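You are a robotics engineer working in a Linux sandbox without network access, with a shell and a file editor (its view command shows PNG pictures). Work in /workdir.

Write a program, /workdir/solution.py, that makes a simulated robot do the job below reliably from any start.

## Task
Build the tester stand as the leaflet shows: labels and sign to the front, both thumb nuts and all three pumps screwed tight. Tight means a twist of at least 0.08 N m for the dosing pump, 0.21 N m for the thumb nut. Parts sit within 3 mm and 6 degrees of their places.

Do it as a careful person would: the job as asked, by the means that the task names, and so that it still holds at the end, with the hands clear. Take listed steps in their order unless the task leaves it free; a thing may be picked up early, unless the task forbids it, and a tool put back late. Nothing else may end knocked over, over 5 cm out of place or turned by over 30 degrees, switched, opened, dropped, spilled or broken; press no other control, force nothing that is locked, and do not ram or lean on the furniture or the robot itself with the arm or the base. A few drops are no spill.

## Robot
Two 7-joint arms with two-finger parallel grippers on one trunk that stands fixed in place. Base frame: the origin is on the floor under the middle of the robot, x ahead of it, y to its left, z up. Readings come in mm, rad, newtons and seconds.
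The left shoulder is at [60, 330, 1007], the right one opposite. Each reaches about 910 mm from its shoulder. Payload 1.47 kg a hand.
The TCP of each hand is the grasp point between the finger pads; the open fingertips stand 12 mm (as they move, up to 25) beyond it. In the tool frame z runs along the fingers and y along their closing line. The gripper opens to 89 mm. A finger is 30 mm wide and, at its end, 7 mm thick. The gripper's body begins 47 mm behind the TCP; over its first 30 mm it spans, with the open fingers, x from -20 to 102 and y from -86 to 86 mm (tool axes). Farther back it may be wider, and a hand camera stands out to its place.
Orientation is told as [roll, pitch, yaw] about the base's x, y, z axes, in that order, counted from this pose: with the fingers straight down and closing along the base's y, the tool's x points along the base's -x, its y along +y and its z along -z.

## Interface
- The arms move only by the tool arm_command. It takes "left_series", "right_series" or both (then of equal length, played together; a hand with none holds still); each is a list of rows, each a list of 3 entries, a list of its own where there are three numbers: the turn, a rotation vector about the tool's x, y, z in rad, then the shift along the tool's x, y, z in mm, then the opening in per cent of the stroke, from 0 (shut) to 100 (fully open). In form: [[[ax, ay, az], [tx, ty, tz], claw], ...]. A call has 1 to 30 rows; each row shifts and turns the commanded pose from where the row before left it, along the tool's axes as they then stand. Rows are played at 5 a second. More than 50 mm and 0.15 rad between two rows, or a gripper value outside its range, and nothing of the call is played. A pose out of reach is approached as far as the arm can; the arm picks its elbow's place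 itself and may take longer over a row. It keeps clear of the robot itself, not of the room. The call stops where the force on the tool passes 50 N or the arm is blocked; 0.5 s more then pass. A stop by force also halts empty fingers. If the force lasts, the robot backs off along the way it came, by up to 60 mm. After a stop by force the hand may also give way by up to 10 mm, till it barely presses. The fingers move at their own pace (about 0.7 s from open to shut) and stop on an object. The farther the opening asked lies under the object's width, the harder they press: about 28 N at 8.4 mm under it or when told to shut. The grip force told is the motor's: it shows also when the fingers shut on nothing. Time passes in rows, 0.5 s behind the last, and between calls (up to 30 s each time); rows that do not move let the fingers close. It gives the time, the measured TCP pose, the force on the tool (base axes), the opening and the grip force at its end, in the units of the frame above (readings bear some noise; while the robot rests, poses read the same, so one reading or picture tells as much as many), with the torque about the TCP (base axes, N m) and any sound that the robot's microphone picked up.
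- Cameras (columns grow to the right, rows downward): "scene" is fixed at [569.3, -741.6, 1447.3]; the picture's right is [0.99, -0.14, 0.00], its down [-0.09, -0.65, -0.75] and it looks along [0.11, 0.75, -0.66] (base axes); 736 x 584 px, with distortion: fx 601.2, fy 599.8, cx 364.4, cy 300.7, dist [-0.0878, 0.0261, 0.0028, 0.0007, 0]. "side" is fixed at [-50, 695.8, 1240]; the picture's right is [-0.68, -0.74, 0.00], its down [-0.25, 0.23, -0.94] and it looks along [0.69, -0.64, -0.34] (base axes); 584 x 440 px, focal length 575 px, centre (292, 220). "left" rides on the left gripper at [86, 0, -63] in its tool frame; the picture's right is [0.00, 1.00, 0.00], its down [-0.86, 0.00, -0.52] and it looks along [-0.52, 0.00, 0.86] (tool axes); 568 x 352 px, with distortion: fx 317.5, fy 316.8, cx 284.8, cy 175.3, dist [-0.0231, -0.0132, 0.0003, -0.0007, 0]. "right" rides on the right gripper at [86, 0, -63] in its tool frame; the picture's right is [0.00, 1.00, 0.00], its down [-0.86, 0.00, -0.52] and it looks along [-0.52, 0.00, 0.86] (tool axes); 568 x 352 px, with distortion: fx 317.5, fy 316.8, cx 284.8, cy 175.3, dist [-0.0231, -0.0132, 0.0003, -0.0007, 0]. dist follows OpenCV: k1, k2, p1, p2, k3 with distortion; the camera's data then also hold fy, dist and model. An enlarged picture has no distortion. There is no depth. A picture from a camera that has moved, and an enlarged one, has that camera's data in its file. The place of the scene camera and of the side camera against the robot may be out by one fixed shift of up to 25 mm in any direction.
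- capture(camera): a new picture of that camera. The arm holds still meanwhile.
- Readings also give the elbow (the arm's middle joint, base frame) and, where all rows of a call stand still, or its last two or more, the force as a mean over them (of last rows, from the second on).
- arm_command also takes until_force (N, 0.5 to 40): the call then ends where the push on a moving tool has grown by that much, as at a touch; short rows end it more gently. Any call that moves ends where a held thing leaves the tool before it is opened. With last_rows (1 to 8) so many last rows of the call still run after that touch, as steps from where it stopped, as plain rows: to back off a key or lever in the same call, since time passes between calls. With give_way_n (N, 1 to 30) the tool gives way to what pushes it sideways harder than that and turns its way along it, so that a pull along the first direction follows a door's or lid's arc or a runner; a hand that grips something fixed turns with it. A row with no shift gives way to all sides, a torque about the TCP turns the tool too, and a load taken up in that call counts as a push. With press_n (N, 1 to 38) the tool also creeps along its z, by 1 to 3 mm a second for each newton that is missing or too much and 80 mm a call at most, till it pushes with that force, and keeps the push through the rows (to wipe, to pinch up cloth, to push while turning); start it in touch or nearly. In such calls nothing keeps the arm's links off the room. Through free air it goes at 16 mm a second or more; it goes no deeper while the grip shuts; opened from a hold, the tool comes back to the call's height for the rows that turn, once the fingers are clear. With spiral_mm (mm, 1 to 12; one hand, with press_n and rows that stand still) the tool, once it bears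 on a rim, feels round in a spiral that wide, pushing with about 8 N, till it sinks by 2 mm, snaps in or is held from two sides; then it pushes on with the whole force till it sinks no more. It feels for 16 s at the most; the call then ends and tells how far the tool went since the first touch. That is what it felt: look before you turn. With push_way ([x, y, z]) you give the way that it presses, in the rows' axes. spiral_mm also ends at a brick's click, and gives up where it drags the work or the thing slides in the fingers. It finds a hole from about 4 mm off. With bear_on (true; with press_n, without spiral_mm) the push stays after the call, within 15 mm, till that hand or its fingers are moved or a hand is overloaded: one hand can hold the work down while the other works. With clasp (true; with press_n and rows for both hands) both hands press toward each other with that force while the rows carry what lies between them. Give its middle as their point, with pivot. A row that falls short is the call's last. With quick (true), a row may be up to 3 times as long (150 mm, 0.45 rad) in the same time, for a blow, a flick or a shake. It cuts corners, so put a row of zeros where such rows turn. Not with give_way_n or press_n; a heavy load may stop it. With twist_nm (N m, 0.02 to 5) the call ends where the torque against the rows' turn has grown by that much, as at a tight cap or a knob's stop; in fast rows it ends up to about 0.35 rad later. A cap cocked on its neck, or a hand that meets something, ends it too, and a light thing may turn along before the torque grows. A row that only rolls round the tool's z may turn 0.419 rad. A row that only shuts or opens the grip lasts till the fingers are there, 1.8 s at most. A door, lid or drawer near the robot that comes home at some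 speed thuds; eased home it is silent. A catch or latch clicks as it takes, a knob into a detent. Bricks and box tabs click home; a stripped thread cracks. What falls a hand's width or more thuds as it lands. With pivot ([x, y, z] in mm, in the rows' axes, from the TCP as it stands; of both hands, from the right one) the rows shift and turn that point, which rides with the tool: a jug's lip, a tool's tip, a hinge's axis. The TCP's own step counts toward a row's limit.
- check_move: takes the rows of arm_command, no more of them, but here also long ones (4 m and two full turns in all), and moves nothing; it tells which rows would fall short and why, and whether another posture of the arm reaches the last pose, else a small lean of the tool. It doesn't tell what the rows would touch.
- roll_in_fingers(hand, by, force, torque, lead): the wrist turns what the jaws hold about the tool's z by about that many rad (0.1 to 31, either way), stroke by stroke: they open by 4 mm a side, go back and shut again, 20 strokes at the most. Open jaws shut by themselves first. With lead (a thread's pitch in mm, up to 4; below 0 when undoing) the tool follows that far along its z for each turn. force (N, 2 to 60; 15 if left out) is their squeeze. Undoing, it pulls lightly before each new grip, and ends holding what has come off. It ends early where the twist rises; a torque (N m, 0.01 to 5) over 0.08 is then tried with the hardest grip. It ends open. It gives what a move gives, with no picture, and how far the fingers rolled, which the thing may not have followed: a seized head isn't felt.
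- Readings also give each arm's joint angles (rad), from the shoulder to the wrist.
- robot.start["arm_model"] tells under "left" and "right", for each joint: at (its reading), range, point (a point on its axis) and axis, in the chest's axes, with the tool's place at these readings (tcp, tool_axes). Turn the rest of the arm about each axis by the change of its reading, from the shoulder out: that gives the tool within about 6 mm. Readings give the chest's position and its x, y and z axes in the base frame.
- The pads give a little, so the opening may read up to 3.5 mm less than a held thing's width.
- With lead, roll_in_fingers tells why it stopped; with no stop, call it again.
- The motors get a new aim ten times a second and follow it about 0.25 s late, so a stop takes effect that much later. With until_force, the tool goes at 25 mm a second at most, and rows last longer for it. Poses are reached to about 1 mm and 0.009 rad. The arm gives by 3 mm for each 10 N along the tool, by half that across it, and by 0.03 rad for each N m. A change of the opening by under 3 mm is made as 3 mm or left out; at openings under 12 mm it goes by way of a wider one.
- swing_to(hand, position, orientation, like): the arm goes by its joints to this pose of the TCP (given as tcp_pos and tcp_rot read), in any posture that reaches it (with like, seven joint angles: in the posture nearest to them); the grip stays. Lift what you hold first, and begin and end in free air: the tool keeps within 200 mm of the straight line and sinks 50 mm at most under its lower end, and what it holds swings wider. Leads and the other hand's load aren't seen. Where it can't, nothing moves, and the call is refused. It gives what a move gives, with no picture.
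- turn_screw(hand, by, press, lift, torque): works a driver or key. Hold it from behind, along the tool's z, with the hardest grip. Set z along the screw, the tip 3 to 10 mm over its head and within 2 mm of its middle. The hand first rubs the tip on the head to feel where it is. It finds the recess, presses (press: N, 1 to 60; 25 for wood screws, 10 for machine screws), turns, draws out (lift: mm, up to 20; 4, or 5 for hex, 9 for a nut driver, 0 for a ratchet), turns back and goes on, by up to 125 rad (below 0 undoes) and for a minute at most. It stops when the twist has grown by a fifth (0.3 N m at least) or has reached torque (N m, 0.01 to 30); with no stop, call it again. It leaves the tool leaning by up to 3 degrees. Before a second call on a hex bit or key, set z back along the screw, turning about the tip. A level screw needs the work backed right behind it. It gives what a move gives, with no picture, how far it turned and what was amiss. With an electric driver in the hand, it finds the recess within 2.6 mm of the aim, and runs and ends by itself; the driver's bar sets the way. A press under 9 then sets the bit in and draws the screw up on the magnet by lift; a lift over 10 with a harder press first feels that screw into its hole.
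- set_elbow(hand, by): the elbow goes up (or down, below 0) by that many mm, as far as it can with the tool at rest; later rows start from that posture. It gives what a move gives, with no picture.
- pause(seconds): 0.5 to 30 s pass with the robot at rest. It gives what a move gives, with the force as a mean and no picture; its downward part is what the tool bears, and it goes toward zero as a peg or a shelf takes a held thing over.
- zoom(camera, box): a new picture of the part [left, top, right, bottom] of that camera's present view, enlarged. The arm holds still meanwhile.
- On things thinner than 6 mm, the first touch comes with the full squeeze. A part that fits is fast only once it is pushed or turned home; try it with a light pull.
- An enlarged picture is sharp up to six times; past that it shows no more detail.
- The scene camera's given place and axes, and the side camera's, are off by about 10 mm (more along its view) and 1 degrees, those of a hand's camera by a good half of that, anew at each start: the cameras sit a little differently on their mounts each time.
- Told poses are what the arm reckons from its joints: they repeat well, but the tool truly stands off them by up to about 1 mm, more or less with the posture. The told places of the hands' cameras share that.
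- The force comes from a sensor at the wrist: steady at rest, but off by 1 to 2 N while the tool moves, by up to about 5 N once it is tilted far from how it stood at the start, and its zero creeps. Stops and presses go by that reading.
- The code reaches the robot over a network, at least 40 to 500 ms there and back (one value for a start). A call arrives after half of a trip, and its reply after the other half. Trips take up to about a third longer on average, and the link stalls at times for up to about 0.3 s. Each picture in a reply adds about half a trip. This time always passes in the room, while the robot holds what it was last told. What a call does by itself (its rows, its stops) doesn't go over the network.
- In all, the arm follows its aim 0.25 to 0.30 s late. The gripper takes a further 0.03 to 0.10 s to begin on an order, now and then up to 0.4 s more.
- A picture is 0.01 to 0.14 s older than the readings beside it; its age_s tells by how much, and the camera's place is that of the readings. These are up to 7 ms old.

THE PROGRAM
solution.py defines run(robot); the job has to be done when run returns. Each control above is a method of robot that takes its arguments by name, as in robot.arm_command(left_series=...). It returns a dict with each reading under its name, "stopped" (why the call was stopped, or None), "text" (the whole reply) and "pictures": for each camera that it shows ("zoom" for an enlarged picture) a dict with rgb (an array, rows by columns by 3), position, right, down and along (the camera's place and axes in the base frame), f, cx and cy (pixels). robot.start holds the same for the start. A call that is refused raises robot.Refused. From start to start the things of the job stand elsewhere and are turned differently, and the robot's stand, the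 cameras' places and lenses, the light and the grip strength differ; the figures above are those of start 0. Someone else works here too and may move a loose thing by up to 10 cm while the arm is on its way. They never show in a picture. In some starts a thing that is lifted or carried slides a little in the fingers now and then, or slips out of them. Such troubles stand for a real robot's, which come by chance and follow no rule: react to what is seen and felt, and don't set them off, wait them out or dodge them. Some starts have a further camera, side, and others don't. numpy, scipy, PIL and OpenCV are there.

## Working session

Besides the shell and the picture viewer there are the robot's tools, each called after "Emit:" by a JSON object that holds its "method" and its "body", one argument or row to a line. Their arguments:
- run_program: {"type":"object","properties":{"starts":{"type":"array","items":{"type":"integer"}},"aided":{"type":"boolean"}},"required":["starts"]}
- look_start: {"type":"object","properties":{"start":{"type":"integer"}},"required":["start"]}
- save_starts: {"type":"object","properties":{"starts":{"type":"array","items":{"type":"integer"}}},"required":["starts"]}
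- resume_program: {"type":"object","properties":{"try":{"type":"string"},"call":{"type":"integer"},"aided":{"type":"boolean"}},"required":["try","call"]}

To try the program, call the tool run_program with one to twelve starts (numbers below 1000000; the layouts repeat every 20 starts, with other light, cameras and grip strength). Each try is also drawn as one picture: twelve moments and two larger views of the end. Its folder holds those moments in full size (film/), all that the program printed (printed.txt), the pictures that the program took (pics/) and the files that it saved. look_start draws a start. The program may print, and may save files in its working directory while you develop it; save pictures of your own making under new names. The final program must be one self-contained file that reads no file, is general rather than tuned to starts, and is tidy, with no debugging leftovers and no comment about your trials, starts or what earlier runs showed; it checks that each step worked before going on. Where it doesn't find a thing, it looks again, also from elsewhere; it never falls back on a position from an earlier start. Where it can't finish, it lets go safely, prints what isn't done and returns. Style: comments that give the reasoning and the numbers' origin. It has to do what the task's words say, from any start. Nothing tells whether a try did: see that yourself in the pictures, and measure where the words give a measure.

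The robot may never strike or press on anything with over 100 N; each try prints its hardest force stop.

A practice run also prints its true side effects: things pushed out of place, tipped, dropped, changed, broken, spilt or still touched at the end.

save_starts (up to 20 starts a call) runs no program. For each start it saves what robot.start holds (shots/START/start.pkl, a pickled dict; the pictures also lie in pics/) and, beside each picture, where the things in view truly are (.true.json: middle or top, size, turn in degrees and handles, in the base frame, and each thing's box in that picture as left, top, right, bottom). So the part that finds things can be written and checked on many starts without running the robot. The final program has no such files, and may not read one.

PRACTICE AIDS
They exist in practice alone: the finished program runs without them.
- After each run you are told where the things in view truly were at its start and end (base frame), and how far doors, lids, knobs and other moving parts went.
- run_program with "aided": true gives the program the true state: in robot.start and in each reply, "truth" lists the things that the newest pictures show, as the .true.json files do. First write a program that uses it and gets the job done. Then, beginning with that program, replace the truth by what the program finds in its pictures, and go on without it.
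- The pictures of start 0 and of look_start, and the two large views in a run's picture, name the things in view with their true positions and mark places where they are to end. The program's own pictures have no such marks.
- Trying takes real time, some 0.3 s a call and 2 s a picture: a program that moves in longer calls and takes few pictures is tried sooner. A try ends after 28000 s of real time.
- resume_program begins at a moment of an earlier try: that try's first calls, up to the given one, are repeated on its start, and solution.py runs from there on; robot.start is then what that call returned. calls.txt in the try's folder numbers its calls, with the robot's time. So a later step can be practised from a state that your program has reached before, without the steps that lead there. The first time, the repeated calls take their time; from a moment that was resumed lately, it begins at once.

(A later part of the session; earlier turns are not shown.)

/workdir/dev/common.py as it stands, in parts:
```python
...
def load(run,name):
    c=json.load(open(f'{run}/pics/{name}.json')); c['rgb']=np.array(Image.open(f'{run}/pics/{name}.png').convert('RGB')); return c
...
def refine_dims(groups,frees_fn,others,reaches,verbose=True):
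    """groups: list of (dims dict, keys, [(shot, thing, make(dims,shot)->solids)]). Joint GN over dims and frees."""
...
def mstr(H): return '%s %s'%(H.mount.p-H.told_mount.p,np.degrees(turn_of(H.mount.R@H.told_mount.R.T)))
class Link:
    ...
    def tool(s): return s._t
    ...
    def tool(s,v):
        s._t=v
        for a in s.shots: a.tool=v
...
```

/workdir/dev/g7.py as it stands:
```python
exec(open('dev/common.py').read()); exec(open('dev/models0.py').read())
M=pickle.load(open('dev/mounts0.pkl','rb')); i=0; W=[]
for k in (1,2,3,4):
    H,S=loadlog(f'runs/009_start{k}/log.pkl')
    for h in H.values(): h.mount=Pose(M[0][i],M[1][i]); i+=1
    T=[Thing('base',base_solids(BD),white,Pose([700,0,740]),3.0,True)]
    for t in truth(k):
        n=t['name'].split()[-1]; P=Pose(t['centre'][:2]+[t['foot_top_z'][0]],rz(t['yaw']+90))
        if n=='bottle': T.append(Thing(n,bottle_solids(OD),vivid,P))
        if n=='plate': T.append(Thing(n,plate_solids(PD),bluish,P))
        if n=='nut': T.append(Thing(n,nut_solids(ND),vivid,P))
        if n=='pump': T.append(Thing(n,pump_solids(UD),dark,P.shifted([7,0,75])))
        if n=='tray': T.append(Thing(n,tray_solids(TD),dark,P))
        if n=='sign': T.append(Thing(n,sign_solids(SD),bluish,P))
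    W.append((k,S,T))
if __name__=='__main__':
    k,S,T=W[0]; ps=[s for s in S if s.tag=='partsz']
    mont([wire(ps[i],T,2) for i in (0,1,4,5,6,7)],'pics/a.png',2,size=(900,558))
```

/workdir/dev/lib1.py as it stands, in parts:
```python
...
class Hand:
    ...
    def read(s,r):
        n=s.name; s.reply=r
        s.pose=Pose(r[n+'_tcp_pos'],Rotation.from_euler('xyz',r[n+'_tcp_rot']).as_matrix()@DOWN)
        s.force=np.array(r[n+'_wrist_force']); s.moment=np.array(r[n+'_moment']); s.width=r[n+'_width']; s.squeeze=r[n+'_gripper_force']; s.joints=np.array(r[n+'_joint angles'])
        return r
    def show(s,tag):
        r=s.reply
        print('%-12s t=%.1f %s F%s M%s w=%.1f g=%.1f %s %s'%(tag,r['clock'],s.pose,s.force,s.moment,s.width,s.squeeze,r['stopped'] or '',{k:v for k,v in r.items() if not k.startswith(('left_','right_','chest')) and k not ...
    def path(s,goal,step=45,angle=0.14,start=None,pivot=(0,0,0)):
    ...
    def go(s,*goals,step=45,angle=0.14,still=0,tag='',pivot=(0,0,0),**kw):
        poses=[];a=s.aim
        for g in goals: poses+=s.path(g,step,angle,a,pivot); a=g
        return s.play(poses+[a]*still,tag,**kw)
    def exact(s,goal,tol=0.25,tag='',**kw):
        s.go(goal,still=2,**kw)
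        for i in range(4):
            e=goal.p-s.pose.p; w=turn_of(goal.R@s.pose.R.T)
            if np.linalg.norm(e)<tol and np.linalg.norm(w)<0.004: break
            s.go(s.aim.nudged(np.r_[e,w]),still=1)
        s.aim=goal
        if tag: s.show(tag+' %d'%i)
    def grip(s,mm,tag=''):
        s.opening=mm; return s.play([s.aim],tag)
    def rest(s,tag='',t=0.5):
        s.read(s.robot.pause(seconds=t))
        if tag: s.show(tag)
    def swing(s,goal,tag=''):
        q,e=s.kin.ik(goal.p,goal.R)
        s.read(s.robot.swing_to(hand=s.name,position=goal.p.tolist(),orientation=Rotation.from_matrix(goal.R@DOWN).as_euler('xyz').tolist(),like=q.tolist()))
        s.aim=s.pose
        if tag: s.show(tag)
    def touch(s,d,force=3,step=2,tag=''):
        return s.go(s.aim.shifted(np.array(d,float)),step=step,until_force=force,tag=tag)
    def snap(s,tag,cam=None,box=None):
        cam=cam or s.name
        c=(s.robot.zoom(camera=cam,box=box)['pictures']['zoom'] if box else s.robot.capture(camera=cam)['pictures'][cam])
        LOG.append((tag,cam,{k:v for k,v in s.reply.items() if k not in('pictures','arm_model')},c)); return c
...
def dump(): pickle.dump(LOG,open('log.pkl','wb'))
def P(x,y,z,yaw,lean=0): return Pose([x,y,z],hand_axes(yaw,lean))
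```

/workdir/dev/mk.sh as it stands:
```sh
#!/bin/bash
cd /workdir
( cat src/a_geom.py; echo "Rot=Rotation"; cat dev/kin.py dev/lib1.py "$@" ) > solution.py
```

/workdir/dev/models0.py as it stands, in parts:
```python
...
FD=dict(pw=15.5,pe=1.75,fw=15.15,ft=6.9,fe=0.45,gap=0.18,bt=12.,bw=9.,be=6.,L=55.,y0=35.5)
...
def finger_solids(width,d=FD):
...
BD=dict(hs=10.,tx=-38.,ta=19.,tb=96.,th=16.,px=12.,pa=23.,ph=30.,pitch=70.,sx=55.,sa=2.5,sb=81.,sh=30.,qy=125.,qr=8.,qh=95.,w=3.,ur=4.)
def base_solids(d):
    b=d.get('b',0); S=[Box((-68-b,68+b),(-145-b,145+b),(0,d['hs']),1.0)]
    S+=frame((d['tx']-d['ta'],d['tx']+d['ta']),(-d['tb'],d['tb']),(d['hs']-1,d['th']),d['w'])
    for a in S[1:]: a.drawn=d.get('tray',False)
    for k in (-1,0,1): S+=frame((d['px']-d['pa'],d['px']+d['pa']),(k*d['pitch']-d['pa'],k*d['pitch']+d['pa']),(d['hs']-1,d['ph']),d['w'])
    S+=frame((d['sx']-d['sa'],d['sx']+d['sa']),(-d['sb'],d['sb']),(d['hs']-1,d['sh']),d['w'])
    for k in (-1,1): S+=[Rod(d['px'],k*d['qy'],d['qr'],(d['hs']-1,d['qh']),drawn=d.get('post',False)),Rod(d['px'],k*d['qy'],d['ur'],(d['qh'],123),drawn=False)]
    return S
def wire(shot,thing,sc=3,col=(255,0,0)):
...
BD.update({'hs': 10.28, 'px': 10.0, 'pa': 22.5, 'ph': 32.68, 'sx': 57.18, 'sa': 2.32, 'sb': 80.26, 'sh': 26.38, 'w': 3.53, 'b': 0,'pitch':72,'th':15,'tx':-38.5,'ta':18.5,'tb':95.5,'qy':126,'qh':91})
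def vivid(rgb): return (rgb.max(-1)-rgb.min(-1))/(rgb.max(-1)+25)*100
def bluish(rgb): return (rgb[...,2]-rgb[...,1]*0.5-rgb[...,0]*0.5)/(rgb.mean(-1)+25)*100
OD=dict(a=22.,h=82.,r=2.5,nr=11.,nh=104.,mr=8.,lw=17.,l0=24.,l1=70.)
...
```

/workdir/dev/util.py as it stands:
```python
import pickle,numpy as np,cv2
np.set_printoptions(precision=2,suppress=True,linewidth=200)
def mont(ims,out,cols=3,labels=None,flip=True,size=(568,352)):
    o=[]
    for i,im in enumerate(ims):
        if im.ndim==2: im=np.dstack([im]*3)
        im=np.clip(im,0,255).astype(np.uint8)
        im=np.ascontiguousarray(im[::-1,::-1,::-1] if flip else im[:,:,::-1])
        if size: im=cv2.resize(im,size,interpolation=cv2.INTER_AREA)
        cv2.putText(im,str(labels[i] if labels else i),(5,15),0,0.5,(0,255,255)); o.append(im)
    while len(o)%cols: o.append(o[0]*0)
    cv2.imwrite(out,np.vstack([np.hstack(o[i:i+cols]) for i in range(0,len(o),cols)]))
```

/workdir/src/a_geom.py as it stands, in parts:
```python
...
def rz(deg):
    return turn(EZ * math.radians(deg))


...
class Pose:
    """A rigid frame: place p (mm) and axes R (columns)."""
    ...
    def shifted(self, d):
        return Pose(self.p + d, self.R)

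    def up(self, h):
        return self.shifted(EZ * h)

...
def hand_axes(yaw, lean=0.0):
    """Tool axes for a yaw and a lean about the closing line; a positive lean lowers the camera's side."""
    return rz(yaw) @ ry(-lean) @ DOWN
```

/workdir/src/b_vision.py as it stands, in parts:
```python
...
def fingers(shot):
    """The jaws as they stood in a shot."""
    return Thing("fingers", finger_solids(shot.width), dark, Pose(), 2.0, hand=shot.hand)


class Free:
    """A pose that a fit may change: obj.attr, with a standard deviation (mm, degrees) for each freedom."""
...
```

Emit:
{"method": "run_program", "body": {
  "starts": [0]
}}

```text
start 0: the program ran to its end; ended at 103 s after 99 calls; force stops 2, the hardest at 56 N; side effects: none; picture: runs/010_start0/film.png
truly, at the start (base frame, mm): tester bottle middle [586.0, 307.0, 792.0], turned -70.0 degrees; tester bottle middle [567.0, 406.0, 792.0], turned -103.0 degrees; tester bottle middle [568.0, 216.0, 792.0], turned -81.0 degrees; locking plate middle [685.0, 330.0, 758.0], turned -90.0 degrees; drip tray middle [638.0, -281.0, 749.0], turned -87.0 degrees; tester sign middle [770.0, 290.0, 841.0], turned -90.0 degrees; dosing pump middle [748.0, -230.0, 812.0], turned -90.0 degrees; dosing pump middle [748.0, -300.0, 812.0], turned -90.0 degrees; dosing pump middle [748.0, -370.0, 812.0], turned -90.0 degrees; thumb nut middle [558.0, -235.0, 748.0], turned -74.0 degrees; thumb nut middle [586.0, -297.0, 748.0], turned -90.0 degrees
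truly, at the end (base frame, mm): tester bottle middle [586.0, 307.0, 792.0], turned -70.0 degrees; tester bottle middle [567.0, 406.0, 792.0], turned -103.0 degrees; tester bottle middle [568.0, 216.0, 792.0], turned -81.0 degrees; locking plate middle [685.0, 330.0, 758.0], turned -90.0 degrees; drip tray middle [638.0, -281.0, 749.0], turned -87.0 degrees; tester sign middle [770.0, 290.0, 841.0], turned -90.0 degrees; dosing pump middle [748.0, -230.0, 812.0], turned -90.0 degrees; dosing pump middle [748.0, -300.0, 812.0], turned -90.0 degrees; dosing pump middle [748.0, -370.0, 812.0], turned -90.0 degrees; thumb nut middle [558.0, -235.0, 748.0], turned -74.0 degrees; thumb nut middle [586.0, -297.0, 748.0], turned -90.0 degrees; tester stand base middle [701.0, -1.0, 801.0], turned -89.0 degrees; leaflet middle [1039.0, -78.0, 873.0], turned -84.0 degrees
swing        t=2.3 (500.3, -330.6, 999.7; yaw -90.2, tilt 0.3) F[ 0.2  0.2 -0.1] M[-0.02  0.02  0.  ] w=88.8 g=0.0  
(710, 0, 865) [(0, 661, 'right hand would fall short: row 4 (row 4: the arm is stretched; short by 14.0 mm and 0.0 '), (2, 652, 'every row is in reach')]
(710, 0, 955) [(6, 654, 'right hand would fall short: row 4 (row 4: the arm is stretched; short by 6.0 mm and 0.0 r'), (8, 646, 'every row is in reach')]
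(710, 72, 865) [(8, 661, 'right hand would fall short: row 5 (row 5: the arm is stretched; short by 16.0 mm and 0.0 '), (10, 653, 'every row is in reach')]
(710, 72, 955) [(13, 658, 'right hand would fall short: row 5 (row 5: the arm is stretched; short by 12.0 mm and 0.01'), (16, 645, 'every row is in reach')]
(755, -230, 950) [(0, 654, 'right hand would fall short: row 4 (row 4: the arm is stretched; short by 6.0 mm and 0.0 r'), (2, 645, 'every row is in reach')]
(710, -72, 865) [(0, 632, 'every row is in reach')]
(710, -72, 955) [(0, 653, 'every row is in reach')]
shut         t=9.1 (559.5, -149.6, 949.3; yaw -149.7, tilt 0.4) F[-0.1  0.   0.1] M[0.   0.   0.01] w=0.0 g=22.8  {"right joints allow a turn about the tool's z of": [3.316, -2.967]}
table (600.7, -150.2, 763.9; yaw -90.2, tilt 0.2) [ 0.   0.1 -0.2] z 739.6
slab corner (658.4, -119.6, 799.1; yaw -90.1, tilt 2.7) [-3.  -0.4  3.2] z 774.8000000000001
recess (659.4, -60.2, 777.9; yaw -90.1, tilt 0.1) [-0.2  0.2  0.1] z 753.6
rim front (640.2, -59.9, 783.9; yaw -90.1, tilt 0.2) [-0.2  0.2 -0.3] z 759.6
pocket (686.4, -72.0, 800.0; yaw -90.2, tilt 0.4) [-0.1  0.2  0. ] z 775.7
stud (710.8, -126.3, 887.1; yaw -90.2, tilt 0.2) [-0.1  0.  -0.1] z 862.8000000000001
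in 3         t=83.2 (660.2, -60.0, 779.2; yaw -90.0, tilt 0.5) F[-0.2 -0.2 -0.3] M[ 0.03 -0.01  0.01] w=0.0 g=22.3  {"right joints allow a turn about the tool's z of": [4.538, -2.269], 'stops so far': '2, the hardest at 56 N'}
front wall   t=87.8 (648.6, -59.8, 779.4; yaw -90.0, tilt 0.5) F[-0.1  0.1 -0.2] M[-0.03  0.    0.02] w=0.0 g=22.3  {'stops so far': '2, the hardest at 56 N'}
back wall    t=93.3 (672.1, -60.6, 778.8; yaw -90.0, tilt 0.3) F[ 0.   0.  -0.3] M[-0.01  0.01  0.02] w=0.0 g=22.5  {'stops so far': '2, the hardest at 56 N'}
end wall     t=100.8 (659.9, -81.0, 779.5; yaw -90.0, tilt 0.3) F[-0.1  0.4  0. ] M[0.   0.02 0.03] w=0.0 g=23.0  {'stops so far': '2, the hardest at 56 N'}
```

```bash
cd /workdir && cat > dev/models0.py.new <<'E'
E
python - <<'E'
s=open('/workdir/dev/models0.py').read()
s=s.replace("S=[Box((-68-b,68+b),(-145-b,145+b),(0,d['hs']),1.0)]","S=[Box((-68-b,68+b),(-145-b,145+b),(d.get('z0',0),d['hs']),d.get('rr',1.0))]")
s=s.replace("(d['hs']-1,d['th']),d['w'])","(d['hs']-1,d['th']),d.get('tw',3))")
s=s.replace("def vivid(rgb)","BD.update(hs=14.,ph=36.,sh=30.,th=20.,qh=95.,z0=3.,tx=-41.,tw=3.,rr=1.,b=0.)\ndef vivid(rgb)")
open('/workdir/dev/models0.py','w').write(s)
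E
rm dev/models0.py.new
cat > dev/g10.py <<'E'
__name__='x'
exec(open('dev/g7.py').read())
OD.update(h=80.,nr=10.6,lw=17,l0=25.,l1=71.,nh=104.)
hands=[];links=[];items=[];parts=[]
for k,S,T in W:
    hs=list({id(s.hand):s.hand for s in S}.values()); hands+=hs
    for h in hs: h.mount=h.mount.shifted([0,0,-3.4])
base=W[0][2][0]
bs=[s for k,S,T in W for s in S if s.tag.startswith('base')]
ls=[]
for s in bs:
    if s.focal[0]<400: ls.append([s])
    else: ls[-1].append(s)
links=[Link(l) for l in ls]
def frees():
    for l in links: l.tool=l.t0
    return [Free(h,'mount',[9,9,9,1.7,1.7,1.7]) for h in hands]+[Free(l,'tool',[.4,.4,.4,.07,.07,.07]) for l in links]
keys=['hs','px','pa','sx','sa','sb','sh','w','b','z0']
mk=lambda d,s:base_solids(d)
o=refine_dims([(BD,keys,[(s,base,mk) for s in bs])],frees,[],[2,2,1.5,1.5,1.5])
for h in hands: print(mstr(h))
pickle.dump(([h.mount.p for h in hands],[h.mount.R for h in hands],[(l.tool.p,l.tool.R) for l in links]),open('dev/mounts1.pkl','wb'))
BD.update(tray=True,post=True); base.solids=base_solids(BD)
mont([wire(s,base,3) for s in (bs[3],bs[4],bs[5],bs[7])],'pics/a.png',2,size=(1000,620))
E
time python dev/g10.py
```

```text
rms 0.2729941062831919 agree 0.9126198395617297
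{'hs': 13.44, 'px': 9.85, 'pa': 22.49, 'sx': 57.02, 'sa': 2.33, 'sb': 80.27, 'sh': 29.75, 'w': 3.53, 'b': 0.1, 'z0': 3.31}
[  1.3   -1.82 -11.95] [-0.54 -0.31 -0.06]
[-1.65  4.8  -0.54] [-0.01 -0.38 -0.86]
[-2.57  2.86 -7.93] [0.29 0.21 0.85]
[-2.72  0.39  3.34] [-0.26  0.05 -0.16]
[-0.2  -2.61 10.63] [-0.09 -0.31  0.31]
[-8.82 -0.17 -0.32] [ 0.31 -0.18  0.18]
[ 1.38 -1.78 -2.57] [ 0.3   0.55 -0.22]
[-9.93 -0.51  0.59] [-0.14  0.1   0.34]
real	0m27.259s
user	0m26.663s
sys	0m1.562s
```

View /workdir/pics/a.png

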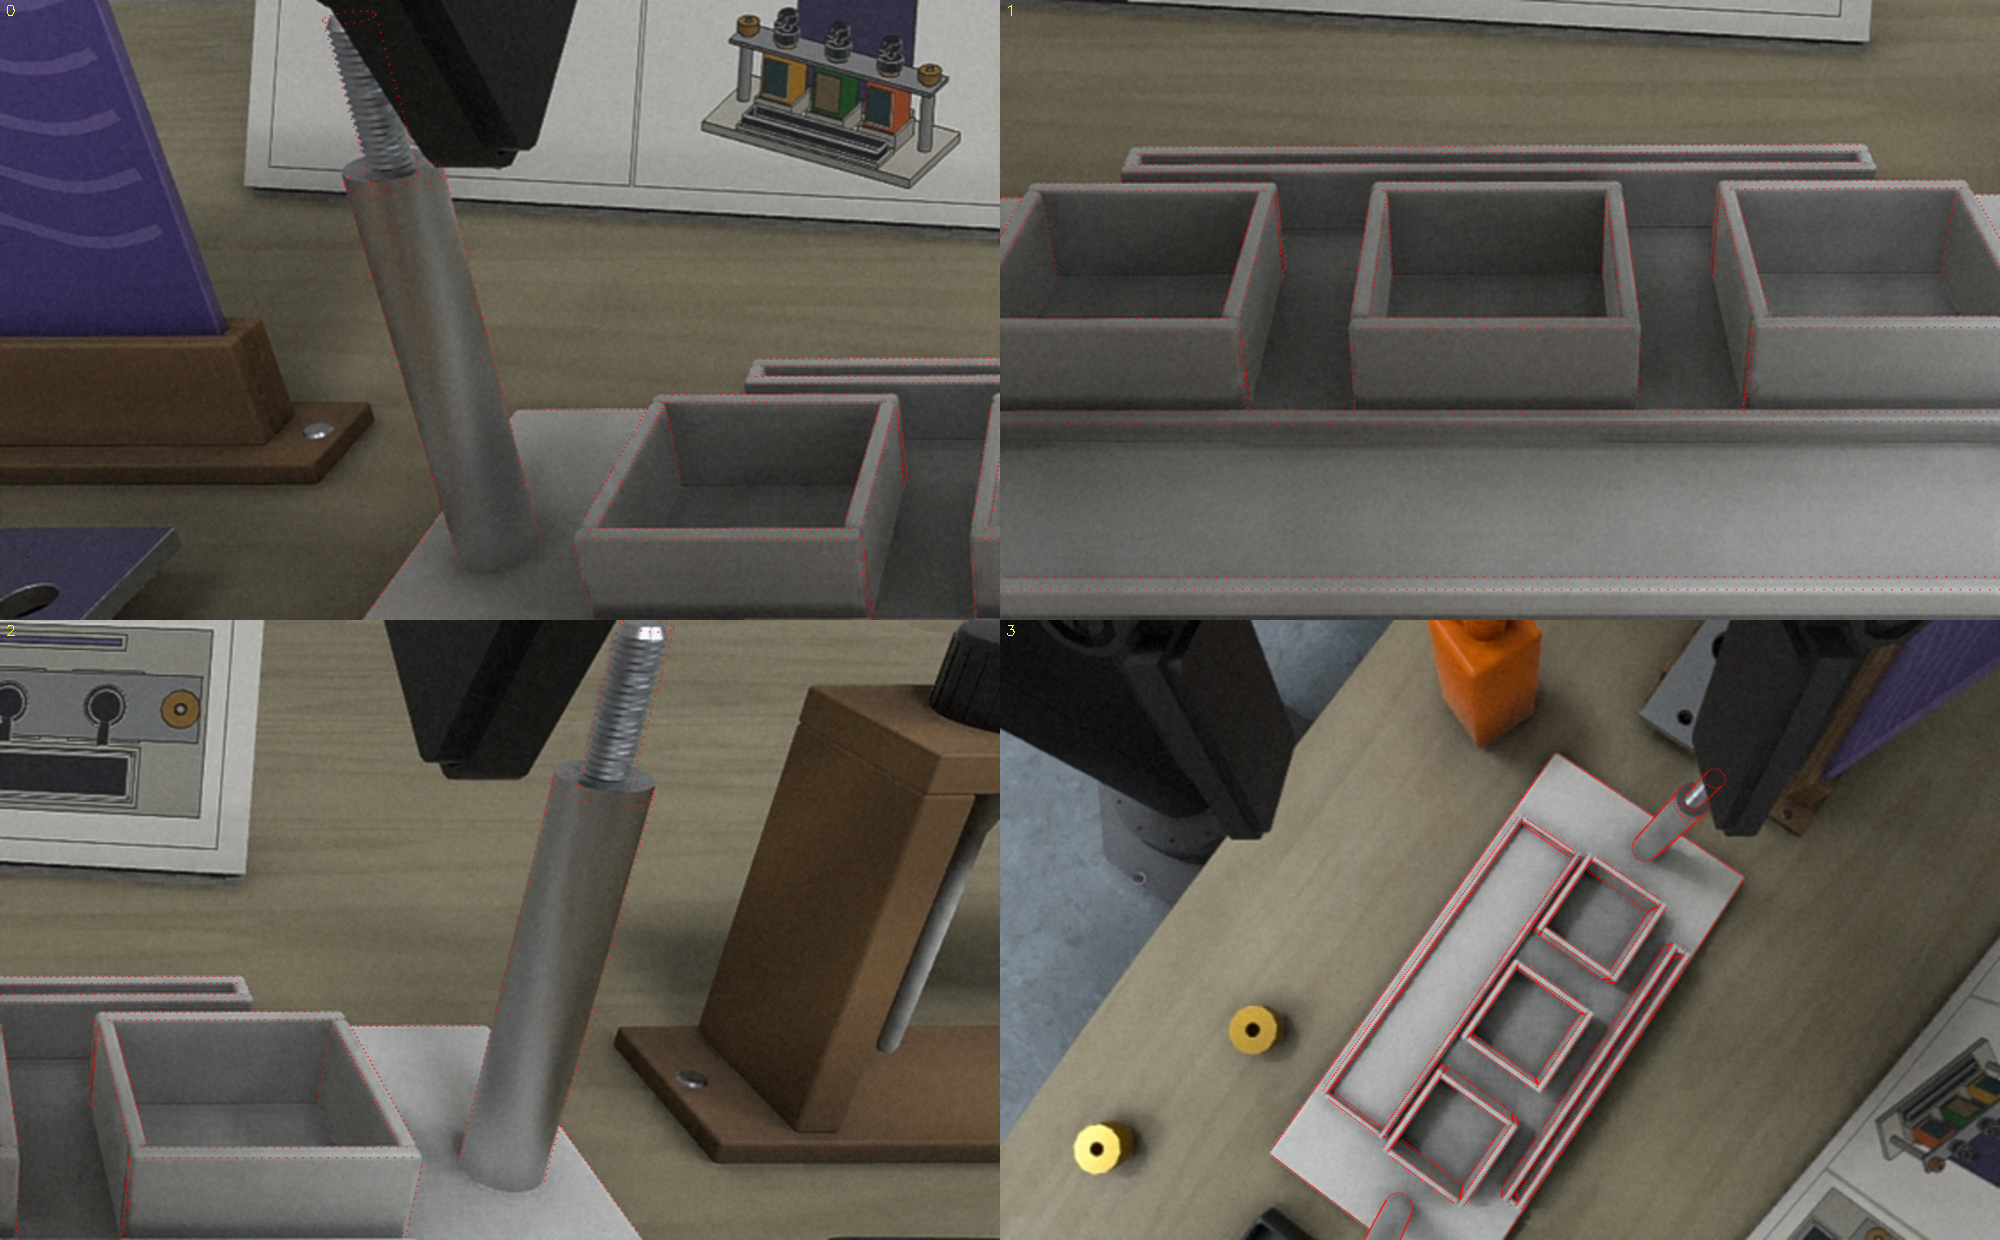

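```bash
cd /workdir && cat >> dev/g10.py <<'E'
keys=['hs','px','pa','sx','sa','sb','sh','w','b','z0','tx','ta','tb','tw','th','qy','qr','qh','pitch']
o=refine_dims([(BD,keys,[(s,base,mk) for s in bs])],frees,[],[2,1.5,1.5,1.5])
shots=[s for k,S,T in W for s in S]
fing=[(s,fingers(s),lambda d,s:finger_solids(s.width,d)) for i,s in enumerate(shots) if s.tag=='finger' or (s.tag=='base' and i%3==0)]
FD.update(fe=-2.8,pe=-1.6)
GF=(FD,['pw','pe','fw','ft','fe','gap','y0'],fing)
G=(BD,keys,[(s,base,mk) for s in bs])
o=refine_dims([G,GF],frees,[],[2,2,1.5,1.5,1.5])
for h in hands: print(mstr(h))
pickle.dump(([h.mount.p for h in hands],[h.mount.R for h in hands],[(l.tool.p,l.tool.R) for l in links]),open('dev/mounts1.pkl','wb'))
print('told vs read',np.mean([s.camtool.p-s.read.p for s in shots],0))
E
time python dev/g10.py; sed -i 's/mounts0/mounts1/' dev/g7.py;  python dev/g8.py bottle plate nut pump tray sign
```

```text
rms 0.2729941062831919 agree 0.9126198395617297
{'hs': 13.44, 'px': 9.85, 'pa': 22.49, 'sx': 57.02, 'sa': 2.33, 'sb': 80.27, 'sh': 29.75, 'w': 3.53, 'b': 0.1, 'z0': 3.31}
[  1.3   -1.82 -11.95] [-0.54 -0.31 -0.06]
[-1.65  4.8  -0.54] [-0.01 -0.38 -0.86]
[-2.57  2.86 -7.93] [0.29 0.21 0.85]
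[-2.72  0.39  3.34] [-0.26  0.05 -0.16]
[-0.2  -2.61 10.63] [-0.09 -0.31  0.31]
[-8.82 -0.17 -0.32] [ 0.31 -0.18  0.18]
[ 1.38 -1.78 -2.57] [ 0.3   0.55 -0.22]
[-9.93 -0.51  0.59] [-0.14  0.1   0.34]
rms 0.2861937630202136 agree 0.8912905012461921
{'hs': 13.42, 'px': 9.82, 'pa': 22.46, 'sx': 56.94, 'sa': 2.33, 'sb': 80.17, 'sh': 29.75, 'w': 3.53, 'b': -0.01, 'z0': 3.3, 'tx': -41.2, 'ta': 18.72, 'tb': 95.57, 'tw': 3.41, 'th': 20.15, 'qy': 125.6, 'qr': 7.78, 'qh': 95.33, 'pitch': 71.9}
rms 0.2855197148353255 agree 0.8936676696756938
{'hs': 13.41, 'px': 9.82, 'pa': 22.46, 'sx': 56.93, 'sa': 2.33, 'sb': 80.16, 'sh': 29.75, 'w': 3.53, 'b': -0.02, 'z0': 3.29, 'tx': -41.19, 'ta': 18.72, 'tb': 95.56, 'tw': 3.41, 'th': 20.15, 'qy': 125.56, 'qr': 7.74, 'qh': 96.26, 'pitch': 71.89}
{'pw': 15.58, 'pe': -1.3, 'fw': 14.98, 'ft': 6.92, 'fe': -2.5, 'gap': 0.17, 'y0': 35.51}
[  0.9   -2.07 -11.46] [-0.57 -0.29 -0.06]
[-1.84  4.74 -0.46] [-0.01 -0.37 -0.85]
[-2.52  2.58 -7.03] [0.26 0.16 0.84]
[-3.24  0.21  3.43] [-0.27  0.09 -0.16]
[-0.52 -2.89 10.82] [-0.12 -0.28  0.31]
[-9.04  0.23 -0.37] [ 0.35 -0.14  0.23]
[ 1.11 -1.9  -2.43] [ 0.29  0.56 -0.21]
[-10.17  -1.04   1.07] [-0.16  0.11  0.33]
told vs read [-0.14  0.01  0.08]
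rms 0.42439201313345587 agree 0.9403768506056528
{'a': 21.66, 'h': 81.19, 'nr': 10.42, 'nh': 103.85, 'mr': 7.47, 'lw': 16.89, 'l0': 25.61, 'l1': 70.85}
bottle [0.1  0.09 0.09] [0.38 0.67 0.7 ] [-1.5, 0.5, -0.4, 0.6, 1.3, 0.7, -0.2, 0.5, -0.4, 0.5, 0.1, -0.1]
rms 0.5044666656799408 agree 0.9160496775734416
{'a': 23.81, 'b': 139.83, 'R': 12.68, 'r': 4.78, 'p': 72.01, 'q': 125.91}
plate [ 0.25 -0.35 -0.21] [0.24 0.35 0.26] [-0.0, -0.0, 0.0, 0.0]
rms 0.4108770899525513 agree 0.9234629861982434
{'R': 13.76, 'h': 16.96, 'h0': 5.24, 'm': 3.73}
nut [0.15 0.17 0.11] [0.69 0.54 0.38] [0.0, 0.0, 0.0, 0.0, 0.0, 0.0, 0.0, -0.0]
rms 0.45913365915857574 agree 0.9549335863377609
{'R': 15.52, 'c': 15.96, 's': 4.8, 'h0': 26.73, 'h1': 38.08, 'hr': 11.7, 'nx': 28.36, 'nw': 3.83, 'n0': 30.99, 'n1': 36.9}
pump [-0.14  0.04  3.31] [0.32 0.49 0.44] [1.5, 0.8, 0.3, -2.6, 1.6, 0.5, 1.3, 0.8, 0.2, 2.7, 1.8, 0.4]
rms 0.3217333211350575 agree 0.7850510677808727
{'a': 17.98, 'b': 94.85, 'h': 17.99}
tray [0.68 0.72 0.08] [0.72 0.56 1.38] [-0.1, 0.2, 0.2, 0.4]
rms 0.38596094977516143 agree 0.5322222222222223
{'b': 79.76, 'h': 191.18}
sign [ 0.28 -0.3  -1.57] [0.32 0.14 0.16] [0.1, 0.0, 0.3, 0.1]
real	2m11.922s
user	2m8.404s
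sys	0m4.146s
```

```bash
cd /workdir && cat > dev/e7.py <<'E'
def run(robot):
    L,R=Hand(robot,'left'),Hand(robot,'right')
    L.swing(P(480,330,1000,180),'swingL')
    R.swing(P(500,-330,1000,-90),'swingR')
    c=robot.start['pictures']['scene']
    R.go(P(520,-330,1000,-90,-40),still=2,tag='show')
    d=R.pose([0,0,-50])-c['position']; u=c['cx']+c['f']*(d@c['right'])/(d@c['along']); v=c['cy']+c['f']*(d@c['down'])/(d@c['along'])
    for w in (88.8,50,30,0):
        R.grip(w); R.rest(); R.snap('profile','scene',[int(u-130),int(max(0,v-104)),int(u+130),int(v+104)])
    R.grip(24)
    T=Pose([638,-281,740],rz(3)); G=Pose([-17,-20,8+23.5],hand_axes(-90))
    R.go((T@G).up(150)); R.snap('tray'); R.go((T@G).up(40)); R.snap('tray'); R.exact(T@G,tag='at tray')
    R.grip(0,'gripped'); R.snap('trayheld')
    R.go(R.aim.up(150),still=2,tag='lifted'); R.snap('trayheld')
    B=Pose([700,0,740]); D=B@Pose([-41.2,0,14])
    R.go((D@G).up(136)); R.snap('trayheld'); R.exact((D@G).up(10),tag='hover'); R.snap('trayheld')
    R.touch([0,0,-14],4,2,'down'); R.rest('rest')
    R.grip(14,'open'); R.go(R.aim.up(150),still=1); R.snap('trayin')
    R.go(P(500,-330,1000,-150))
    for (x,y,yaw),ty in (((568,216,9),-72),((586,307,20),72),((567,406,-13),0)):
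        T=Pose([x,y,740],rz(yaw)); G=Pose([0,0,64+22.5],hand_axes(180,-16)); G=G.shifted([-4,0,0])
        L.opening=64; L.go((T@G).up(130),still=1); L.snap('bottle');L.go((T@G).up(55),still=1); L.snap('bottle'); L.exact(T@G,tag='at bottle')
        L.grip(30,'gripped'); L.snap('bottleheld')
        L.go(L.aim.up(135),still=2,tag='lifted'); L.snap('bottleheld')
        D=B@Pose([10,ty,14])
        L.go((D@G).shifted([-70,0,121]),(D@G).shifted([-70,0,50]),(D@G).up(40)); L.exact((D@G).up(26),tag='hover'); L.snap('bottleheld')
        L.touch([0,0,-30],5,3,'down'); L.rest('rest')
        L.grip(52,'open'); L.go(L.aim.up(55),L.aim.shifted([-70,0,130]),still=1,tag='away'); L.snap('bottlein')
    dump()
E
dev/mk.sh dev/e7.py
```

```text
(no output)
```

Emit:
{"method": "run_program", "body": {
  "starts": [0]
}}

```text
start 0: the program ran to its end; ended at 133 s after 118 calls; force stops 0; side effects: none; picture: runs/011_start0/film.png
truly, at the start (base frame, mm): tester bottle middle [586.0, 307.0, 792.0], turned -70.0 degrees; tester bottle middle [567.0, 406.0, 792.0], turned -103.0 degrees; tester bottle middle [568.0, 216.0, 792.0], turned -81.0 degrees; locking plate middle [685.0, 330.0, 758.0], turned -90.0 degrees; drip tray middle [638.0, -281.0, 749.0], turned -87.0 degrees; tester sign middle [770.0, 290.0, 841.0], turned -90.0 degrees; dosing pump middle [748.0, -230.0, 812.0], turned -90.0 degrees; dosing pump middle [748.0, -300.0, 812.0], turned -90.0 degrees; dosing pump middle [748.0, -370.0, 812.0], turned -90.0 degrees; thumb nut middle [558.0, -235.0, 748.0], turned -74.0 degrees; thumb nut middle [586.0, -297.0, 748.0], turned -90.0 degrees
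truly, at the end (base frame, mm): tester bottle middle [711.0, 72.0, 806.0], turned -90.0 degrees; tester bottle middle [710.0, 0.0, 806.0], turned -90.0 degrees; tester bottle middle [710.0, -73.0, 806.0], turned -90.0 degrees; locking plate middle [685.0, 330.0, 758.0], turned -90.0 degrees; drip tray middle [659.0, -1.0, 763.0], turned -90.0 degrees; tester sign middle [770.0, 290.0, 841.0], turned -90.0 degrees; dosing pump middle [748.0, -230.0, 812.0], turned -90.0 degrees; dosing pump middle [748.0, -300.0, 812.0], turned -90.0 degrees; dosing pump middle [748.0, -370.0, 812.0], turned -90.0 degrees; thumb nut middle [558.0, -235.0, 748.0], turned -74.0 degrees; thumb nut middle [574.0, -294.0, 748.0], turned -89.0 degrees; tester stand base middle [700.0, 0.0, 801.0], turned -90.0 degrees; leaflet middle [1039.0, -78.0, 873.0], turned -84.0 degrees
 now lies on the row's line, as far along as the tool got {"left joints allow a turn about the tool's z of": [4.014, -2.967], 'stopped in row 10 (left hand)': "the force on the tool changed by as much as was asked; the commanded pose now lies on the row's line, as far along as the tool got"}
rest         t=101.5 (705.7, 72.1, 840.8; yaw 179.9, tilt 16.1) F[-0.4 -0.1  0.1] M[0.03 0.04 0.03] w=42.4 g=28.1  
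open         t=102.5 (706.7, 71.5, 840.9; yaw 179.9, tilt 16.1) F[-0.1 -0.3  0.2] M[0.03 0.   0.03] w=52.1 g=0.1  {"left joints allow a turn about the tool's z of": [4.014, -2.967]}
away         t=104.4 (636.2, 72.6, 971.2; yaw 180.0, tilt 16.2) F[-0.3 -0.2  0.1] M[ 0.03 -0.03  0.02] w=52.1 g=0.0  {"left joints allow a turn about the tool's z of": [4.014, -2.618]}
at bottle 3  t=114.3 (562.8, 406.9, 827.3; yaw 166.8, tilt 15.6) F[-0.1 -0.1 -0.1] M[ 0.01 -0.01  0.02] w=64.0 g=0.0  {"left joints allow a turn about the tool's z of": [3.316, -4.189]}
gripped      t=115.6 (562.8, 406.9, 827.5; yaw 166.8, tilt 15.6) F[ 0.2 -0.1  0.5] M[0.01 0.02 0.01] w=42.4 g=27.9  {"left joints allow a turn about the tool's z of": [3.316, -4.189]}
lifted       t=117.4 (563.5, 406.1, 962.5; yaw 166.8, tilt 15.5) F[ 0.1 -0.1 -1.8] M[0.01 0.01 0.02] w=42.4 g=27.7  {"left joints allow a turn about the tool's z of": [2.443, -3.491]}
hover 3      t=126.6 (706.3, -0.4, 866.6; yaw 179.7, tilt 16.1) F[ 0.  -0.1 -1.3] M[0.01 0.02 0.02] w=42.4 g=27.7  {"left joints allow a turn about the tool's z of": [4.014, -2.793]}
down         t=128.4 (706.2, -0.0, 859.9; yaw 179.7, tilt 16.0) F[-1.7 -0.3  0.4] M[0.1  0.06 0.07] w=42.4 g=27.8 stopped in row 5 (left hand): the force on the tool changed by as much as was asked; the commanded pose now lies on the row's line, as far along as the tool got {"left joints allow a turn about the tool's z of": [4.014, -2.793], 'stopped in row 5 (left hand)': "the force on the tool changed by as much as was asked; the commanded pose now lies on the row's line, as far along as the tool got"}
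rest         t=129.5 (706.2, -0.1, 859.9; yaw 179.7, tilt 16.0) F[-1.2 -0.3 -0.4] M[0.06 0.05 0.05] w=42.4 g=27.7  
open         t=130.6 (706.6, 0.2, 859.4; yaw 179.7, tilt 16.0) F[0.  0.  0.1] M[0.   0.03 0.02] w=52.1 g=0.1  {"left joints allow a turn about the tool's z of": [4.014, -2.793]}
away         t=132.6 (636.6, 0.1, 989.9; yaw 179.7, tilt 16.0) F[-0.1 -0.2 -0.2] M[ 0.02 -0.01  0.03] w=52.1 g=0.0  {"left joints allow a turn about the tool's z of": [4.014, -2.443]}
```

```bash
cd /workdir && sed -i "s/ or '',{k:v for k,v in r.items() if not k.startswith(('left_','right_','chest')) and k not in/ and r['stopped'][:110] or '',{k:v for k,v in r.items() if not k.startswith(('left','right','chest','stopped')) and k not in/" dev/lib1.py; cut -c1-150 runs/011_start0/printed.txt; cat > dev/showlog.py <<'E'
import sys,pickle
exec(open('/workdir/dev/util.py').read())
L=pickle.load(open(sys.argv[1]+'/log.pkl','rb'))
idx=[int(a) for a in sys.argv[2].split(',')] if len(sys.argv)>2 and sys.argv[2]!='all' else range(len(L))
cols=int(sys.argv[3]) if len(sys.argv)>3 else 3
sc=float(sys.argv[4]) if len(sys.argv)>4 else 1
mont([L[i][3]['rgb'] for i in idx],'/workdir/pics/a.png',cols,[f'{i} {L[i][0]}' for i in idx],flip=False,size=(int(568*sc),int(352*sc)))
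print([(i,l[0]) for i,l in enumerate(L)])
E
python dev/showlog.py runs/011_start0 0,1,2,3,4,5,6,9,10,11,12,13,15,16,21,22,27,28
```

```text
swingL       t=3.7 (480.1, 329.9, 1000.1; yaw 179.7, tilt 0.4) F[0.  0.2 0.1] M[-0.03  0.01  0.01] w=88.8 g=0.0  
swingR       t=6.0 (500.1, -330.4, 999.9; yaw -90.2, tilt 0.2) F[-0.1  0.   0.1] M[ 0.   -0.01  0.01] w=88.8 g=0.1  
show         t=8.0 (520.3, -329.4, 1000.4; yaw -89.7, tilt 39.9) F[-0.1  0.2 -0.2] M[-0.05  0.02 -0.01] w=88.8 g=0.0  {"right joints allow a turn abou
at tray 3    t=27.7 (619.9, -300.8, 768.7; yaw -87.1, tilt 0.4) F[-0.1  0.6  0.8] M[-0.06  0.    0.02] w=24.0 g=0.0  {"right joints allow a turn about
gripped      t=29.0 (619.9, -301.0, 768.6; yaw -87.1, tilt 0.4) F[-0.1  0.4 -0.1] M[-0.07  0.    0.01] w=2.7 g=24.5  {"right joints allow a turn about
lifted       t=31.0 (619.6, -301.1, 918.9; yaw -87.1, tilt 0.4) F[-0.1  0.  -0.6] M[-0.01  0.    0.01] w=2.7 g=25.1  {"right joints allow a turn about
hover 3      t=39.3 (641.5, -19.7, 795.2; yaw -90.0, tilt 0.4) F[-0.1  0.2 -0.8] M[-0.06 -0.01  0.02] w=2.7 g=25.1  {"right joints allow a turn about 
down         t=41.5 (641.8, -20.8, 787.1; yaw -90.0, tilt 0.2) F[-0.3 -0.6  0.1] M[0.01 0.02 0.05] w=2.7 g=24.7 stopped in row 7 (right hand): the for
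rest         t=42.6 (642.3, -20.3, 788.0; yaw -90.0, tilt 0.1) F[-0.1 -2.5  1.5] M[ 0.16 -0.01  0.01] w=2.7 g=25.0  
open         t=43.7 (641.7, -19.6, 787.5; yaw -90.0, tilt 0.0) F[-0.2  0.  -0.1] M[ 0.01 -0.02  0.01] w=14.0 g=0.1  {"right joints allow a turn about 
at bottle 3  t=56.7 (564.3, 215.3, 827.2; yaw -171.1, tilt 16.0) F[-0.3  0.   0.5] M[-0.02  0.    0.01] w=64.0 g=0.0  {"left joints allow a turn about
gripped      t=57.9 (564.2, 215.3, 827.3; yaw -171.1, tilt 16.0) F[-0.3  0.5  0.7] M[-0.04  0.    0.01] w=42.4 g=27.9  {"left joints allow a turn abou
lifted       t=59.8 (563.6, 215.0, 962.2; yaw -171.2, tilt 16.1) F[-0.3 -0.2 -1.4] M[ 0.01 -0.01  0.02] w=42.4 g=28.1  {"left joints allow a turn abou
hover 3      t=68.4 (706.4, -72.3, 866.1; yaw 179.8, tilt 16.2) F[ 0.  -0.1 -1.6] M[0.01 0.01 0.02] w=42.4 g=27.8  {"left joints allow a turn about th
down         t=71.5 (706.5, -72.5, 841.3; yaw 179.8, tilt 16.1) F[-0.4 -0.1  0.9] M[0.   0.04 0.02] w=42.4 g=27.7 stopped in row 10 (left hand): the f
rest         t=72.7 (706.5, -72.6, 841.3; yaw 179.8, tilt 16.1) F[-0.3  0.   0.8] M[0.   0.04 0.02] w=42.4 g=27.4  
open         t=73.9 (706.5, -72.5, 841.2; yaw 179.8, tilt 16.1) F[-0.4  0.   0.4] M[-0.01 -0.03  0.03] w=52.1 g=0.0  {"left joints allow a turn about 
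away         t=75.8 (635.8, -71.7, 971.9; yaw 179.8, tilt 16.2) F[-0.6 -0.1  0.3] M[ 0.02 -0.06  0.02] w=52.1 g=0.0  {"left joints allow a turn about 
at bottle 3  t=86.0 (581.7, 304.9, 826.7; yaw -160.3, tilt 15.7) F[-0.2 -0.1  0.2] M[0.01 0.   0.02] w=64.0 g=0.1  {"left joints allow a turn about th
gripped      t=87.2 (581.7, 305.0, 827.0; yaw -160.3, tilt 15.9) F[ 0.1 -0.2  0.7] M[ 0.01 -0.01  0.02] w=42.4 g=27.8  {"left joints allow a turn abou
lifted       t=89.1 (581.7, 305.0, 961.8; yaw -160.3, tilt 15.8) F[ 0.  -0.1 -1.3] M[0.   0.03 0.02] w=42.4 g=28.3  {"left joints allow a turn about t
hover 3      t=97.4 (705.4, 72.1, 866.5; yaw 179.9, tilt 16.1) F[-0.6  0.3 -1.3] M[-0.03 -0.02  0.02] w=42.4 g=27.5  {"left joints allow a turn about 
down         t=100.4 (705.8, 72.1, 840.8; yaw 180.0, tilt 16.1) F[-0.8  0.   0.2] M[0.01 0.08 0.04] w=42.4 g=27.9 stopped in row 10 (left hand): the f
rest         t=101.5 (705.7, 72.1, 840.8; yaw 179.9, tilt 16.1) F[-0.4 -0.1  0.1] M[0.03 0.04 0.03] w=42.4 g=28.1  
open         t=102.5 (706.7, 71.5, 840.9; yaw 179.9, tilt 16.1) F[-0.1 -0.3  0.2] M[0.03 0.   0.03] w=52.1 g=0.1  {"left joints allow a turn about the
away         t=104.4 (636.2, 72.6, 971.2; yaw 180.0, tilt 16.2) F[-0.3 -0.2  0.1] M[ 0.03 -0.03  0.02] w=52.1 g=0.0  {"left joints allow a turn about 
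at bottle 3  t=114.3 (562.8, 406.9, 827.3; yaw 166.8, tilt 15.6) F[-0.1 -0.1 -0.1] M[ 0.01 -0.01  0.02] w=64.0 g=0.0  {"left joints allow a turn about
gripped      t=115.6 (562.8, 406.9, 827.5; yaw 166.8, tilt 15.6) F[ 0.2 -0.1  0.5] M[0.01 0.02 0.01] w=42.4 g=27.9  {"left joints allow a turn about t
lifted       t=117.4 (563.5, 406.1, 962.5; yaw 166.8, tilt 15.5) F[ 0.1 -0.1 -1.8] M[0.01 0.01 0.02] w=42.4 g=27.7  {"left joints allow a turn about t
hover 3      t=126.6 (706.3, -0.4, 866.6; yaw 179.7, tilt 16.1) F[ 0.  -0.1 -1.3] M[0.01 0.02 0.02] w=42.4 g=27.7  {"left joints allow a turn about th
down         t=128.4 (706.2, -0.0, 859.9; yaw 179.7, tilt 16.0) F[-1.7 -0.3  0.4] M[0.1  0.06 0.07] w=42.4 g=27.8 stopped in row 5 (left hand): the fo
rest         t=129.5 (706.2, -0.1, 859.9; yaw 179.7, tilt 16.0) F[-1.2 -0.3 -0.4] M[0.06 0.05 0.05] w=42.4 g=27.7  
open         t=130.6 (706.6, 0.2, 859.4; yaw 179.7, tilt 16.0) F[0.  0.  0.1] M[0.   0.03 0.02] w=52.1 g=0.1  {"left joints allow a turn about the too
away         t=132.6 (636.6, 0.1, 989.9; yaw 179.7, tilt 16.0) F[-0.1 -0.2 -0.2] M[ 0.02 -0.01  0.03] w=52.1 g=0.0  {"left joints allow a turn about t
[(0, 'profile'), (1, 'profile'), (2, 'profile'), (3, 'profile'), (4, 'tray'), (5, 'tray'), (6, 'trayheld'), (7, 'trayheld'), (8, 'trayheld'), (9, 'trayheld'), (10, 'trayin'), (11, 'bottle'), (12, 'bottle'), (13, 'bottleheld'), (14, 'bottleheld'), (15, 'bottleheld'), (16, 'bottlein'), (17, 'bottle'), (18, 'bottle'), (19, 'bottleheld'), (20, 'bottleheld'), (21, 'bottleheld'), (22, 'bottlein'), (23, 'bottle'), (24, 'bottle'), (25, 'bottleheld'), (26, 'bottleheld'), (27, 'bottleheld'), (28, 'bottlein')]
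```

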